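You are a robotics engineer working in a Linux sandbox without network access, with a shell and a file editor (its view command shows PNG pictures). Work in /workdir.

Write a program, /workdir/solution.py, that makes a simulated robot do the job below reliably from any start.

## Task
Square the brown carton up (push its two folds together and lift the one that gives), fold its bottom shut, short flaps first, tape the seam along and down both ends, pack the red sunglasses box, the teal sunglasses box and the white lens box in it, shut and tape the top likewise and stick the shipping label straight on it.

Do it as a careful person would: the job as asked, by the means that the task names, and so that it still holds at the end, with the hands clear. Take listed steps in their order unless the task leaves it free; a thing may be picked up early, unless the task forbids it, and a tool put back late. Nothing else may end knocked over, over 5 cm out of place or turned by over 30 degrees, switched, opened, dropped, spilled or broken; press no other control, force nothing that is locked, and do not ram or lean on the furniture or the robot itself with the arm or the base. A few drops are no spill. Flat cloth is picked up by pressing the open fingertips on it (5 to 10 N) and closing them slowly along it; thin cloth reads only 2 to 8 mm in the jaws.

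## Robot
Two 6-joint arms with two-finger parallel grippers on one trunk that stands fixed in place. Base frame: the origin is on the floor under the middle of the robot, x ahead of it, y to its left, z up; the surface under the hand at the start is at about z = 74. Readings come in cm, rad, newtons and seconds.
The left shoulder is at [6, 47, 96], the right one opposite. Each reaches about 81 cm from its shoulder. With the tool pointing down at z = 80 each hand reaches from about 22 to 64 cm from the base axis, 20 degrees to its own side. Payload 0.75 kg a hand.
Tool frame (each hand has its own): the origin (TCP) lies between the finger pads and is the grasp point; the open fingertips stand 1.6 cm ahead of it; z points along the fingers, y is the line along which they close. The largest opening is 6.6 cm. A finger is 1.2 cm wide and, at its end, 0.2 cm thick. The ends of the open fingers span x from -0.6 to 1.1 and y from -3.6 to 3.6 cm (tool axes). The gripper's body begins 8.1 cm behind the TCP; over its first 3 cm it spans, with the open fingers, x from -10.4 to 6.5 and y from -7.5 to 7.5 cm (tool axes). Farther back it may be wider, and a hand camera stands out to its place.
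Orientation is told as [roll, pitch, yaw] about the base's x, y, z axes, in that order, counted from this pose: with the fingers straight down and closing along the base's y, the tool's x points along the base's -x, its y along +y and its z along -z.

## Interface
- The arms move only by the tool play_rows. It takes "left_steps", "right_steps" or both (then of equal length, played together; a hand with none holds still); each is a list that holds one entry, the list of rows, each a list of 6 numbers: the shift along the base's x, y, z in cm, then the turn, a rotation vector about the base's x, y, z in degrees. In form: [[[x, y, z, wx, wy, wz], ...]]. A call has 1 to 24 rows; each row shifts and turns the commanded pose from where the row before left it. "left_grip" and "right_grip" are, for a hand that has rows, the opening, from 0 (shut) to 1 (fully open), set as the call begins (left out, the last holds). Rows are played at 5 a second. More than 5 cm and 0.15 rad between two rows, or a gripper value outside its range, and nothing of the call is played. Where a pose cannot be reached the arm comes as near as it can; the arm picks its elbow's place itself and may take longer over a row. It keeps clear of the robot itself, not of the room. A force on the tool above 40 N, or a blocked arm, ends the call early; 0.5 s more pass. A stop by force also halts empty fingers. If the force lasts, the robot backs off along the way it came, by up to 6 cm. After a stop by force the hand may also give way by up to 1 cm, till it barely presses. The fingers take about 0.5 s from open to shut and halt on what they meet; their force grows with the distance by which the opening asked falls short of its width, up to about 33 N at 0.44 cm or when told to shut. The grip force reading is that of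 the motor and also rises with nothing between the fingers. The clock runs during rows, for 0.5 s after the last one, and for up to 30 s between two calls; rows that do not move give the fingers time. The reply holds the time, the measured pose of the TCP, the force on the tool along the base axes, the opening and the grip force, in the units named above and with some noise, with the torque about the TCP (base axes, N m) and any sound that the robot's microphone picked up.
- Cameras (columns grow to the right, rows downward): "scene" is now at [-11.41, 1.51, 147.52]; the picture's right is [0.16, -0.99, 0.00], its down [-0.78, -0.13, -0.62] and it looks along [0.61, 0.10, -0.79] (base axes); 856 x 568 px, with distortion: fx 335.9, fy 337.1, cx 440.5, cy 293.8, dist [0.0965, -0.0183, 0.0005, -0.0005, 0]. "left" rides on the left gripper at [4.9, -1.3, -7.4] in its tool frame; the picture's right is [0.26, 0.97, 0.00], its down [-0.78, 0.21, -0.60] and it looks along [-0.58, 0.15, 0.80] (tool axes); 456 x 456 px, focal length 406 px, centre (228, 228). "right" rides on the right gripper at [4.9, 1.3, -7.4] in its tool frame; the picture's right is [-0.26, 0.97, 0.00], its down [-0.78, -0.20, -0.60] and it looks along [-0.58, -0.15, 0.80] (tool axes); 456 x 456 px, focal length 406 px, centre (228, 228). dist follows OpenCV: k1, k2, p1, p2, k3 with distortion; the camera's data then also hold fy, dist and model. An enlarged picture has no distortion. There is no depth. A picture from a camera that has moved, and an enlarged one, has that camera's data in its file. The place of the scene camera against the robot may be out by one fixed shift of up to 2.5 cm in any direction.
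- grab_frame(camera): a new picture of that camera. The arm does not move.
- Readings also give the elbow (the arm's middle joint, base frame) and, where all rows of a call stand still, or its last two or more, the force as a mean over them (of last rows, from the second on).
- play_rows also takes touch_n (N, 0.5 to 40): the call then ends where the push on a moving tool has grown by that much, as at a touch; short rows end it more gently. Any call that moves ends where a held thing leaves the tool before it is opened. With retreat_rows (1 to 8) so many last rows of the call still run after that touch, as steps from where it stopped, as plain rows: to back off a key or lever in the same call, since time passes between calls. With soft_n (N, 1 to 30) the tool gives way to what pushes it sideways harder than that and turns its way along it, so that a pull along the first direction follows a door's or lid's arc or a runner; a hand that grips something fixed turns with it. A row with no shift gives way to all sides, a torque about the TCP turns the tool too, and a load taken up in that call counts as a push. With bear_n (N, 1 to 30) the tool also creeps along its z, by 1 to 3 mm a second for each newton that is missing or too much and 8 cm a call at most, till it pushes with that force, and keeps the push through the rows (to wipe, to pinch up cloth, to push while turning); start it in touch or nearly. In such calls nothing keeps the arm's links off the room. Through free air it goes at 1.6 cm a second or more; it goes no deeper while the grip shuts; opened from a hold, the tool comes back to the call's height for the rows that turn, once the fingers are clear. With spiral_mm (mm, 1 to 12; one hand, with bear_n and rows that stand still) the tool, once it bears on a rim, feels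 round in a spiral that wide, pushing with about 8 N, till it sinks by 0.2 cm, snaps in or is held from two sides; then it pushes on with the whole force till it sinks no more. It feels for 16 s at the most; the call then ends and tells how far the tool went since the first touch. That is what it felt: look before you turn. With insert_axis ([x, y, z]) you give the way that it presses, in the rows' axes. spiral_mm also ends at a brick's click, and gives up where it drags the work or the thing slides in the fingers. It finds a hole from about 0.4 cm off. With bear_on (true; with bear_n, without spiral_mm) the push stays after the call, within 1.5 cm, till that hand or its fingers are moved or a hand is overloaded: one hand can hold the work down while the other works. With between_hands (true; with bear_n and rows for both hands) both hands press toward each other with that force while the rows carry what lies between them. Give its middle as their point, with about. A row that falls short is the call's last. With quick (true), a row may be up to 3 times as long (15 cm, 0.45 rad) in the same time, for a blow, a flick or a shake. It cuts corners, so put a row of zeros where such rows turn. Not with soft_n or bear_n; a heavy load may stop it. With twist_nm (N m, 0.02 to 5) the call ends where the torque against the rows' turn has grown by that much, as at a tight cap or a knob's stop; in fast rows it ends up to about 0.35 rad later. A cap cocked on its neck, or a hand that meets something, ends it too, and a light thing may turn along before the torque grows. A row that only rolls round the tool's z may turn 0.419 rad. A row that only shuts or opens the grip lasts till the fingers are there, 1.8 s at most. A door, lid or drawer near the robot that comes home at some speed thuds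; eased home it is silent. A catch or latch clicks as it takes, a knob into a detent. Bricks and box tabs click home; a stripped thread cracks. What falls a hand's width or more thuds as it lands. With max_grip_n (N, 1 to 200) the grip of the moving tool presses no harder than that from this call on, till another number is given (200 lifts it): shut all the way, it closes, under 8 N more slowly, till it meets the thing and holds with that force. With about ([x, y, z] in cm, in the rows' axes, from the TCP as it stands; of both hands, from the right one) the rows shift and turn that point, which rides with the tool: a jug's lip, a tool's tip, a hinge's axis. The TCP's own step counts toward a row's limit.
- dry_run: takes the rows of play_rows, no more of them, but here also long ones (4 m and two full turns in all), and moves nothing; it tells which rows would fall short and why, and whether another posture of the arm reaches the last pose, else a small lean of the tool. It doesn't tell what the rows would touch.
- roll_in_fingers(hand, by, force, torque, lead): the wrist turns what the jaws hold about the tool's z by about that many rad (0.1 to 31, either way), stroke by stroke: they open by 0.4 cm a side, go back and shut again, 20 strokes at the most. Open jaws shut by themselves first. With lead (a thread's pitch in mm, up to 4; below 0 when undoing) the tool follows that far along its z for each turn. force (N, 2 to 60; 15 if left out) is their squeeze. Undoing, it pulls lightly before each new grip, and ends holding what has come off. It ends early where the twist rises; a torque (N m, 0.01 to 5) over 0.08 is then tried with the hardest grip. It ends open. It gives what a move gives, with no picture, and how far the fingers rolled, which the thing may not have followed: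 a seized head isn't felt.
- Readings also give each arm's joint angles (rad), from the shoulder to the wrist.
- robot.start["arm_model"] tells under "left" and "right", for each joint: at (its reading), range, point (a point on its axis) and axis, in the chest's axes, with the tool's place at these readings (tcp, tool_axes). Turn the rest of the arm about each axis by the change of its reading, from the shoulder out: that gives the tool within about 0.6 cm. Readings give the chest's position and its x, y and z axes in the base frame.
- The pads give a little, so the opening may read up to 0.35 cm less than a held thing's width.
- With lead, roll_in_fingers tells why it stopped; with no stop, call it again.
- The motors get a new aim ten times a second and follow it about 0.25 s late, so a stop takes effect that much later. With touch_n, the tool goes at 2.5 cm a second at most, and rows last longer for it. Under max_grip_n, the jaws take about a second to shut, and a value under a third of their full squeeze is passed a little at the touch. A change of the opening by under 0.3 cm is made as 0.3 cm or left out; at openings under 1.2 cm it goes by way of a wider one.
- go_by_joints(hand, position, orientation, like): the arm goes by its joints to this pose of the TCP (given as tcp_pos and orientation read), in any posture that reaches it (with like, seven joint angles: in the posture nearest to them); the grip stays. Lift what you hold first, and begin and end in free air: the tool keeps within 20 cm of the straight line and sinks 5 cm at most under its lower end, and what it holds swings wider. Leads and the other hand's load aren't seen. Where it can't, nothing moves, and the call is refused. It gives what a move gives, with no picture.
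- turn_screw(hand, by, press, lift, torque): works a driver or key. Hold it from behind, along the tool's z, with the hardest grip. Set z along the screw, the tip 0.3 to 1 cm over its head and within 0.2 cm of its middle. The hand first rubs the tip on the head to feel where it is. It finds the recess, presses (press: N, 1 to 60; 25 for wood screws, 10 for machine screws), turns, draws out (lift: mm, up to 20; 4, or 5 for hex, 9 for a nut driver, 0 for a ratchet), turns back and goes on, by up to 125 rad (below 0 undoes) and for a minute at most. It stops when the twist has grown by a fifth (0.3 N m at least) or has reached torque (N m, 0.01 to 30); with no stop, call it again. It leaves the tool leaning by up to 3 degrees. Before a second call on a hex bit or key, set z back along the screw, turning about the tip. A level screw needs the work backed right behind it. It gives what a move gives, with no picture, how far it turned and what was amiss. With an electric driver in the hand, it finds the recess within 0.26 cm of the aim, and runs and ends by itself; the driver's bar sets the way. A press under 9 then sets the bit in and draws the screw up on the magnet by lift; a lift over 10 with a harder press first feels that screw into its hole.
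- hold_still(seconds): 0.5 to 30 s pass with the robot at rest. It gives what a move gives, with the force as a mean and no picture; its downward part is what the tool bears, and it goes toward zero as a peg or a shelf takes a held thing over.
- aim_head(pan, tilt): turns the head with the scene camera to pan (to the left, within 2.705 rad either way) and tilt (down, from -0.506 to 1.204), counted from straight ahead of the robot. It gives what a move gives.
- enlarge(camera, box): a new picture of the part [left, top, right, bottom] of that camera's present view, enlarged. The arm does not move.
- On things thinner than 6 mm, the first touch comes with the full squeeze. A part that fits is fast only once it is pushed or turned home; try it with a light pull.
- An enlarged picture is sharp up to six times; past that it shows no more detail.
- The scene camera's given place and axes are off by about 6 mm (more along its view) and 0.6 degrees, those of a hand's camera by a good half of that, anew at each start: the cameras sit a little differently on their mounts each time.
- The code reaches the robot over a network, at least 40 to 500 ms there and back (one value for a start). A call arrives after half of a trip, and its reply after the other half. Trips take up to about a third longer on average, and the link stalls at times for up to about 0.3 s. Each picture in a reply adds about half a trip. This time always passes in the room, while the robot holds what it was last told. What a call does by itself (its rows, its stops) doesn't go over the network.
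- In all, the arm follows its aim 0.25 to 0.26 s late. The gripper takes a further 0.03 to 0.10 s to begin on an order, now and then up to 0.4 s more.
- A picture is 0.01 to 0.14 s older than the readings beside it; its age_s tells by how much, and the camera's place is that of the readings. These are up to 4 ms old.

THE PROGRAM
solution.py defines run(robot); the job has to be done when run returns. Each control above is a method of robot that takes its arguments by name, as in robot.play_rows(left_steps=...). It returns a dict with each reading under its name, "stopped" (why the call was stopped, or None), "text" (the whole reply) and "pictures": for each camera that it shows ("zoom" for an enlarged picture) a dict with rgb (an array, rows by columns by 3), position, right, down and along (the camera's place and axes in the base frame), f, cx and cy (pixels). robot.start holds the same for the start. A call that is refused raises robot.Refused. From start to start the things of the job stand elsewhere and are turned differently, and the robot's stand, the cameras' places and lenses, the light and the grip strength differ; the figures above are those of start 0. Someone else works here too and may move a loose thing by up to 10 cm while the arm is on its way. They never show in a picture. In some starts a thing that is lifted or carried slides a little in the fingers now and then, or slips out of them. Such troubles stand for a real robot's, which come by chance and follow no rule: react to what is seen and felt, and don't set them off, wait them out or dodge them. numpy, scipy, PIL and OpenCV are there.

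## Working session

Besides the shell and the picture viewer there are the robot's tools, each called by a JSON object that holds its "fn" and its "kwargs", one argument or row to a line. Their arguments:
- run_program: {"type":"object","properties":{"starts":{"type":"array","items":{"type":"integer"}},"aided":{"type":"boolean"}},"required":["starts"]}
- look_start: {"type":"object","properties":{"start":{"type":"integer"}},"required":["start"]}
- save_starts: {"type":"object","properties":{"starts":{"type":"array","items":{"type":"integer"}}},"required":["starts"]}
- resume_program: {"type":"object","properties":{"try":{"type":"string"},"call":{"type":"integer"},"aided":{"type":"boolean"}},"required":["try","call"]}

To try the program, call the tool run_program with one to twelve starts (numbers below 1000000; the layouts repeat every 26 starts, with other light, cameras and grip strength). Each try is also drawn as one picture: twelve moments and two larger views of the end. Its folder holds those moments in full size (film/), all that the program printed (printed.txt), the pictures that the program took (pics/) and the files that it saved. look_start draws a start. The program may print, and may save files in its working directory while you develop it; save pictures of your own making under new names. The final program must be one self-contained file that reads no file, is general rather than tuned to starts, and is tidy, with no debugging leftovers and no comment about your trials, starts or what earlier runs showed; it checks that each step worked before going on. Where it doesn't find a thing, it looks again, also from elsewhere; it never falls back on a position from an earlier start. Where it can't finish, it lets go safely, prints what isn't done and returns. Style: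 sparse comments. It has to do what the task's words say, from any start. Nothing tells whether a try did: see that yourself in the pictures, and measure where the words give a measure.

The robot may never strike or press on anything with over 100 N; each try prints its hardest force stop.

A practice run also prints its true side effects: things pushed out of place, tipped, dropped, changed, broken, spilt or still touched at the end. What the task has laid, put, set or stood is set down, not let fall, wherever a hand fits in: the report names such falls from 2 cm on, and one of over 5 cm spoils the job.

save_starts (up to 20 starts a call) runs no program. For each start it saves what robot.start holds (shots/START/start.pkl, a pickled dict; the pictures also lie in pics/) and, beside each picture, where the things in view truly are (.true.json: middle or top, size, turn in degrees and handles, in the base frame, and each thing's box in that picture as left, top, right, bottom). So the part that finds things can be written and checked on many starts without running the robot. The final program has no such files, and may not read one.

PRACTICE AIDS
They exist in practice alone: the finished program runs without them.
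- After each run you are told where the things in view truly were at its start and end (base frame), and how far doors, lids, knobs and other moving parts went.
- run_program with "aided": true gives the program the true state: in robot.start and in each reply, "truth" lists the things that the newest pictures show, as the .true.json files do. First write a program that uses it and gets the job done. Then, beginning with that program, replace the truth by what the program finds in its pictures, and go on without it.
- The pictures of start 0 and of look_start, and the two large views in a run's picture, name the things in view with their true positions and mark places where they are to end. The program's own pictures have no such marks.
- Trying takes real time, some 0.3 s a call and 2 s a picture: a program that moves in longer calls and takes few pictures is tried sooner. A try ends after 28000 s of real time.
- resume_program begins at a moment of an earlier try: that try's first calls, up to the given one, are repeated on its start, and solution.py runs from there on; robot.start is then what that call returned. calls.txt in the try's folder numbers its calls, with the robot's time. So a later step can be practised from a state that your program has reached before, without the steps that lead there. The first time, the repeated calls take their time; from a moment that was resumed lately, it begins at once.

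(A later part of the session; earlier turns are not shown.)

```bash
cd /workdir; wc -l src/*.py dev/*.py; cat b.sh
```

```text
   416 src/10_core.py
   175 src/20_things.py
   209 src/30_sight.py
   232 src/40_eye.py
   536 src/50_job.py
   146 src/60_tape.py
    70 src/70_label.py
   149 src/80_run.py
   139 src/base.py
    12 dev/d1.py
    29 dev/d2.py
    23 dev/gun.py
     1 dev/last2.py
    67 dev/log.py
    13 dev/t1.py
    28 dev/t10.py
     7 dev/t11.py
    18 dev/t12.py
    22 dev/t13.py
     5 dev/t14.py
    17 dev/t2.py
     8 dev/t3.py
    32 dev/t4.py
    22 dev/t5.py
     9 dev/t6.py
    24 dev/t7.py
     8 dev/t8.py
    17 dev/t9.py
   234 dev/truth.py
  2668 total
#!/bin/bash
# b.sh [-r run mark] files...
cd /workdir
if [ "$1" = "-r" ]; then f=$(ls -d runs/$2*|tail -1)/mark_$3.pkl; shift 3; fi
cat src/[0-9]*.py $@ > solution.py
if [ -n "$f" ]; then echo "STATE = '$(base64 -w0 $f)'" >> solution.py; python3 -c "import pickle;print('resume','$f'.split('/')[1],pickle.load(open('$f','rb'))['n'])"; fi
python3 -m py_compile solution.py
```

```bash
cd /workdir; cat src/10_core.py
```

```text
"""Squares up a carton, shuts and tapes it, packs it and labels it. Lengths are in cm, angles in degrees."""
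from itertools import product

import cv2
import numpy as np
from scipy import ndimage
from scipy.optimize import least_squares, minimize
from scipy.spatial.transform import Rotation

TABLE = 74.0
EX, EY, EZ = np.eye(3)
DOWN = np.diag([-1.0, 1.0, -1.0])
SIDES = ("left", "right")
OPEN = 6.6


class Trouble(Exception):
    """A step did not work."""


class NoWay(Trouble):
    """An arm can't get there."""


class Slipped(Trouble):
    """What a hand held has left it."""


# ---------------------------------------------------------------- geometry

def vec(*v):
    return np.array(v, float)


def norm(v):
    return float(np.linalg.norm(v))


def unit(v):
    return np.asarray(v, float) / (norm(v) + 1e-12)


def sin(deg):
    return np.sin(np.radians(deg))


def cos(deg):
    return np.cos(np.radians(deg))


def spin(w):
    return cv2.Rodrigues(np.radians(np.asarray(w, float)))[0]


def turn(axis, deg):
    return spin(unit(axis) * deg)


def rotvec(R):
    return np.degrees(Rotation.from_matrix(R).as_rotvec())


def wrap(a, period=360.0):
    return (a + period / 2) % period - period / 2


def heading(deg):
    return vec(cos(deg), sin(deg), 0)


def azimuth(v):
    return float(np.degrees(np.arctan2(v[1], v[0])))


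def level(p, z):
    return vec(p[0], p[1], z)


def tool(z, y):
    """Tool axes with the fingers along z, closing as nearly as possible along y."""
    z = unit(z)
    y = unit(y - z * np.dot(y, z))
    return np.column_stack([np.cross(y, z), y, z])


def leaning(yaw, lean, roll=0.0):
    """Fingers down, leaning toward the heading yaw; without roll the hand camera is below."""
    return turn(EZ, yaw) @ turn(EY, -lean) @ DOWN @ turn(EZ, roll)


def tip(p, R):
    """The pose that puts the fingertips at p."""
    return p - 1.6 * R[:, 2], R


def shifted(pose, d):
    return pose[0] + d, pose[1]


def backed(pose, d):
    return shifted(pose, -d * pose[1][:, 2])


def between(path, cm=3.0, deg=6.0):
    yield path[0]
    for (p, R), (q, S) in zip(path, path[1:]):
        w = rotvec(S @ R.T)
        n = int(max(norm(q - p) / cm, norm(w) / deg)) + 1
        for t in np.arange(1, n + 1) / n:
            yield p + t * (q - p), spin(t * w) @ R


# ---------------------------------------------------------------- the arms

SHOULDER = {"left": vec(6, 47, 96), "right": vec(6, -47, 96)}
UPPER, FORE, HAND, CRANK = 30.594, 30.0, 20.0, 11.31
LIMITS = np.array([[-175, 175], [-104, 70], [16, 178], [-175, 175], [-105, 126], [-175, 175]], float)
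FLANGE = np.array([[0, 0, -1.0], [0, 1, 0], [1, 0, 0]])


def elbow(side, q):
    return SHOULDER[side] + UPPER * (heading(q[0]) * sin(q[1] + CRANK) + EZ * cos(q[1] + CRANK))


def forearm(q):
    return turn(EZ, q[0]) @ turn(EY, q[1] + q[2] - 90)


def reached(side, q):
    F = forearm(q)
    R = F @ turn(EX, q[3]) @ turn(EY, q[4]) @ turn(EX, q[5]) @ FLANGE.T
    return elbow(side, q) + FORE * F[:, 0] + HAND * R[:, 2], R


def postures(side, p, R):
    """The two elbow-up sets of joint angles of a pose, and the reach that is left."""
    w = p - HAND * R[:, 2] - SHOULDER[side]
    d = norm(w)
    bend = np.degrees(np.arccos(np.clip((d * d - UPPER ** 2 - FORE ** 2) / (2 * UPPER * FORE), -1, 1)))
    upper = np.degrees(np.arctan2(np.hypot(w[0], w[1]), w[2]) - np.arctan2(FORE * sin(bend), UPPER + FORE * cos(bend)))
    arm = [azimuth(w), upper - CRANK, bend + CRANK]
    M = forearm(arm).T @ R @ FLANGE
    a, b, c = np.degrees([np.arctan2(M[1, 0], -M[2, 0]), np.arccos(np.clip(M[0, 0], -1, 1)), np.arctan2(M[0, 1], M[0, 2])])
    return [vec(*arm, a, b, c), vec(*arm, wrap(a + 180), -b, wrap(c + 180))], UPPER + FORE - d


def within(side, p, R):
    """The pose itself, or the nearest that the arm reaches."""
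    w = p - HAND * R[:, 2] - SHOULDER[side]
    return p - unit(w) * max(0.0, norm(w) - UPPER - FORE + 0.5), R


def margin(side, path, q):
    """The least room that the joints keep along a path begun in the posture q, and the last posture."""
    least = 90.0
    for p, R in between(path):
        both, spare = postures(side, p, R)
        both = [q + wrap(c - q) for c in both]
        step = [np.abs(c - q)[3:].sum() for c in both]
        q = both[int(np.argmin(step))]
        least = min(least, (q - LIMITS[:, 0]).min(), (LIMITS[:, 1] - q).min(), 10 * (spare - 0.4), 110 - min(step), abs(q[4]))
    return least, q


def roomiest(side, path):
    """The most room that a path can be followed with, and the posture to begin it in."""
    return max(((margin(side, path, q)[0], q) for q in postures(side, *path[0])[0]), key=lambda m: m[0])


def arm_balls(side, p, R, gap=0.0, tips=False):
    """Hand and forearm as balls (x, y, z, radius); the last two centimetres of the fingers only with tips."""
    finger = [(0.3, 0.7)] * tips + [(3.2, 0.9), (5.3, 1.4), (7.6, 1.8)]
    hand = [(-0.1 * d, k * (gap / 2 + 0.8 * r), 1.6 - d, r) for k in (-1, 1) for d, r in finger]
    hand += [(x, y, -9.8, 1.8) for x in (-0.7, 0.7) for y in (-5.7, -2.9, 0, 2.9, 5.7)]
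    hand += [(x, y, -10.2, 2.0) for x in (-8.4, -5.4) for y in (-0.6, 0.6)]
    hand += [(4.9, -1.3 if side == "left" else 1.3, -8.0, 1.7), (0, 0, -13.5, 3.4), (0, 0, -17, 3.4), (0, 0, -20.5, 3.6)]
    balls = np.array(hand)
    balls[:, :3] = p + balls[:, :3] @ R.T
    fore = np.linspace(p - HAND * R[:, 2], elbow(side, postures(side, p, R)[0][0]), 6)[1:]
    return np.vstack([balls, np.c_[fore, np.full(5, 3.4)]])


def block(centre, axes, size):
    return np.asarray(centre, float), np.asarray(axes, float), np.asarray(size, float) / 2


STAND = [block((-13, 0, 41.7), np.eye(3), (60, 200, 83.4))] + [block(p - 6 * EZ, np.eye(3), (13, 13, 16)) for p in SHOULDER.values()]


def distance(points, box):
    centre, axes, half = box
    d = np.abs((points - centre) @ axes) - half
    return np.linalg.norm(np.maximum(d, 0), axis=-1) + np.minimum(d.max(-1), 0)


def clearance(balls, blocks, other=None):
    least = (balls[:, 2] - balls[:, 3]).min() - TABLE + 0.8
    for box in blocks:
        least = min(least, (distance(balls[:, :3], box) - balls[:, 3]).min())
    if other is not None:
        apart = np.linalg.norm(balls[:, None, :3] - other[:, :3], axis=2) - balls[:, None, 3] - other[:, 3]
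        least = min(least, apart.min() - 2.0)
    return least


def merit(side, path, blocks, gap=0.0, others=None, floor=-9.0):
    """How well a path suits an arm, up to 2: the lesser of its clearance and a tenth of its joints' room."""
    least = min(2.0, *(postures(side, p, R)[1] - 0.4 for p, R in path))
    for i, (p, R) in enumerate(path):
        if least < floor:
            return least
        other = None if others is None else others[min(i, len(others) - 1)]
        least = min(least, clearance(arm_balls(side, p, R, gap), blocks, other))
    return least if least < floor else min(least, roomiest(side, path)[0] / 10)


def choose(side, options, blocks, gap=0.0, others=None):
    """Of the options (cost, path, anything), the one whose merit exceeds its cost most; its merit comes first."""
    best, score = None, -np.inf
    for option in sorted(options, key=lambda o: o[0]):
        if 2.0 - option[0] <= score:
            break
        m = merit(side, option[1], blocks, gap, others, score + option[0])
        if m - option[0] > score:
            best, score = (m, *option[1:]), m - option[0]
    return best


class Rig:
    """Moves the arms and keeps track of the poses that they were told to take."""

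    def __init__(self, robot):
        self.robot, self.state = robot, robot.start
        self.aim, self.lost = {s: self.pose(s) for s in SIDES}, set()
        self.load = dict.fromkeys(SIDES, np.zeros((0, 4)))

    def pose(self, side):
        R = Rotation.from_euler("xyz", self.state[side + "_orientation"]).as_matrix() @ DOWN
        return vec(*self.state[side + "_tcp_pos"]), R

    def tip(self, side):
        p, R = self.pose(side)
        return p + 1.6 * R[:, 2]

    def force(self, side):
        return vec(*self.state[side + "_wrist_force"])

    def gap(self, side):
        return self.state[side + "_finger_gap"]

    def joints(self, side):
        q = np.degrees(np.delete(self.state[side + "_joint angles"], 2))
        return q * [-1, 1, 1, -1, 1, -1] if side == "left" else q

    def balls(self, side, pose=None, gap=None, tips=False):
        """An arm and what it holds, as it stands or at a pose."""
        p, R = pose or self.pose(side)
        load = np.c_[p + self.load[side][:, :3] @ R.T, self.load[side][:, 3]]
        return np.vstack([arm_balls(side, p, R, self.gap(side) if gap is None else gap, tips), load])

    def move(self, paths, speed=12.0, turning=35.0, gaps=None, **options):
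        """Follows a pose or a list of poses with each hand named. With touch_n it tells whether it was stopped."""
        paths = {s: p if isinstance(p, list) else [p] for s, p in paths.items()}
        rows, at = {s: [] for s in paths}, dict(self.aim)
        for k in range(max(map(len, paths.values()))):
            legs = {}
            for s, path in paths.items():
                p, R = within(s, *path[min(k, len(path) - 1)])
                legs[s], at[s] = np.r_[p - at[s][0], rotvec(R @ at[s][1].T)], (p, R)
            seconds = max(max(norm(d[:3]) / speed, norm(d[3:]) / turning) for d in legs.values())
            n = max(1, int(np.ceil(5 * seconds - 1e-6)))
            for s, d in legs.items():
                rows[s] += [(d / n).tolist()] * n
        for i in range(0, max(map(len, rows.values())), 24):
            call = {s + "_steps": [r[i:i + 24]] for s, r in rows.items()}
            call.update({s + "_grip": float(np.clip(g / OPEN, 0, 1)) for s, g in (gaps or {}).items()})
            self.state = self.robot.play_rows(**call, **options)
            stop, short = self.state["stopped"] or "", "out of reach" in self.state["text"]
            if "as much as was asked" in stop and not short:
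                for s in paths:
                    (p, R), (q, S) = self.aim[s], at[s]
                    t = (self.pose(s)[0] - p) @ (q - p) / (norm(q - p) ** 2 + 1e-9)
                    self.aim[s] = p + t * (q - p), spin(t * rotvec(S @ R.T)) @ R
                self.lost.update(paths)
                return True
            if stop or short:
                self.aim.update({s: self.pose(s) for s in paths})
                self.lost.update(paths)
                raise (Slipped if "left the tool" in stop else Trouble)(stop) if stop else NoWay("a pose is out of reach")
        self.aim = at
        if "bear_n" in options:
            self.aim.update({s: self.pose(s) for s in paths})
            self.lost.update(paths)
        return False

    def nudge(self, side, d, **options):
        return self.move({side: shifted(self.aim[side], d)}, **options)

    def grip(self, side, gap, **options):
        self.move({side: self.aim[side]}, gaps={side: gap}, **options)

    def wait(self, seconds):
        self.state = self.robot.hold_still(seconds=seconds)

    def settle(self, side, p):
        """Takes up the lag that the joints' friction leaves."""
        lag = p - self.pose(side)[0]
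        if norm(lag) > 0.15:
            self.nudge(side, lag * min(1.0, 1.5 / norm(lag)), speed=4)

    def touch(self, side, d, newtons=7):
        """Feels along d; friction can pass for a touch, so it takes two stops at one place. Gives the fingertips' place."""
        end, way, last = self.tip(side) + d, unit(d), None
        for _ in range(12):
            left = (end - self.tip(side)) @ way
            if left < 0.1:
                return None
            if self.nudge(side, (left + 0.6) * way, speed=2, touch_n=newtons):
                if last is not None and (self.tip(side) - last) @ way < 0.2:
                    break
                last = self.tip(side)
        return self.tip(side)

    def hop(self, side, q, halvings=3):
        p, R = reached(side, q)
        like = np.radians(np.insert(q * [-1, 1, 1, -1, 1, -1] if side == "left" else q, 2, 0))
        try:
            self.state = self.robot.go_by_joints(hand=side, position=p.tolist(), like=like.tolist(),
                                                 orientation=Rotation.from_matrix(R @ DOWN).as_euler("xyz").tolist())
        except self.robot.Refused as refusal:
            if not halvings:
                raise Trouble(str(refusal))
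            self.hop(side, (self.joints(side) + q) / 2, halvings - 1)
            return self.hop(side, q, halvings - 1)
        if self.state["stopped"]:
            self.aim[side] = self.pose(side)
            raise (Slipped if "left the tool" in self.state["stopped"] else Trouble)(self.state["stopped"])
        self.aim[side] = p, R
        self.lost.discard(side)

    def travel(self, side, path, blocks, gap=None):
        """Goes through free air to the first pose of a path, in a posture that can follow the whole of it."""
        for _ in range(2):
            try:
                return self.route(side, path, blocks, gap)
            except NoWay:
                q = self.joints(side)
                q[1:3] += max(0, 40 - q[2]) * vec(-0.6, 1)
                self.hop(side, np.clip(q, LIMITS[:, 0] + 8, LIMITS[:, 1] - 8))
        self.route(side, path, blocks, gap)

    def route(self, side, path, blocks, gap):
        other = self.balls(SIDES[side == "left"])

        def free(q):
            return clearance(self.balls(side, reached(side, q), gap, True), blocks, other)

        for _ in range(3):
            pose = self.pose(side)
            ways = [2.5 * way for way in (0 * EZ, EZ, -pose[1][:, 2])]
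            rooms = [clearance(self.balls(side, shifted(pose, 2 * way), None, True), blocks, other) for way in ways]
            if rooms[0] > 1.2 or max(rooms) < rooms[0] + 0.5:
                break
            self.nudge(side, ways[int(np.argmax(rooms))], speed=8)
        now = self.joints(side)
        room, goal = roomiest(side, path)
        for q in postures(side, *path[0])[0]:
            if q[4] * now[4] > 0 and margin(side, path, q)[0] >= min(room, 20):
                goal = q
        gap = self.gap(side) if gap is None else gap
        if gap < self.gap(side) - 0.3 or gap > self.gap(side) + 0.3 and free(now) > 1:
            self.grip(side, gap)

        def steps(a, b):
            return np.linspace(a, b, int(np.abs((b - a) * [1.6, 1.6, 1.4, 1, 1, 0.8]).max() / 7) + 2)[1:]

        def raised(q, yaw, reach):
            return np.r_[yaw, postures(side, SHOULDER[side] + vec(reach, 0, 12), DOWN)[0][0][1:3], q[3:]]

        def lifted(q, height):
            p, R = reached(side, q)
            both, spare = postures(side, p + height * EZ, R)
            return min((q + wrap(c - q) for c in both), key=lambda c: np.abs(c - q).sum())

        routes = [[goal]] if goal[4] * now[4] > 0 else []
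        for height in (4, 8) if routes else ():
            route = [lifted(now, height), lifted(goal, height), goal]
            routes += [route] * all((LIMITS[:, 0] + 3 < q).all() and (q < LIMITS[:, 1] - 3).all() for q in route)
        for reach in (42, 34, 26):
            up, down = raised(now, now[0], reach), raised(goal, goal[0], reach)
            if goal[4] * now[4] > 0:
                routes += [[down, goal], [up, goal], [up, down, goal]]
            routes += [[up, raised(now, now[0] / 3, reach), raised(goal, now[0] / 3, reach), down, goal]]
        needed = min(3.0, free(now) - 0.3, free(goal) - 0.3)
        scores = []
        for route in routes:
            scores.append(min(free(q) for a, b in zip([now] + route, route) for q in steps(a, b)))
            if scores[-1] >= needed:
                break
        if max(scores) < min(needed, 0):
            raise NoWay("no free way for the %s arm" % side)
        route, poses = routes[int(np.argmax(scores))], []
        pace = dict(speed=10, turning=20) if len(self.load[side]) else dict(speed=24, turning=42)
        for a, b in zip([now] + route, route):
            if a[4] * b[4] > 0 and min(abs(a[4]), abs(b[4])) > 12:
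                poses += [reached(side, q) for q in steps(a, b)]
                continue
            if poses:
                self.move({side: poses}, **pace)
            poses = []
            self.hop(side, b)
        self.move({side: poses + [path[0]]}, **pace)
        if gap > self.gap(side) + 0.3:
            self.grip(side, gap)
        if side in self.lost and free(goal) > 1.5:
            self.hop(side, goal)
```

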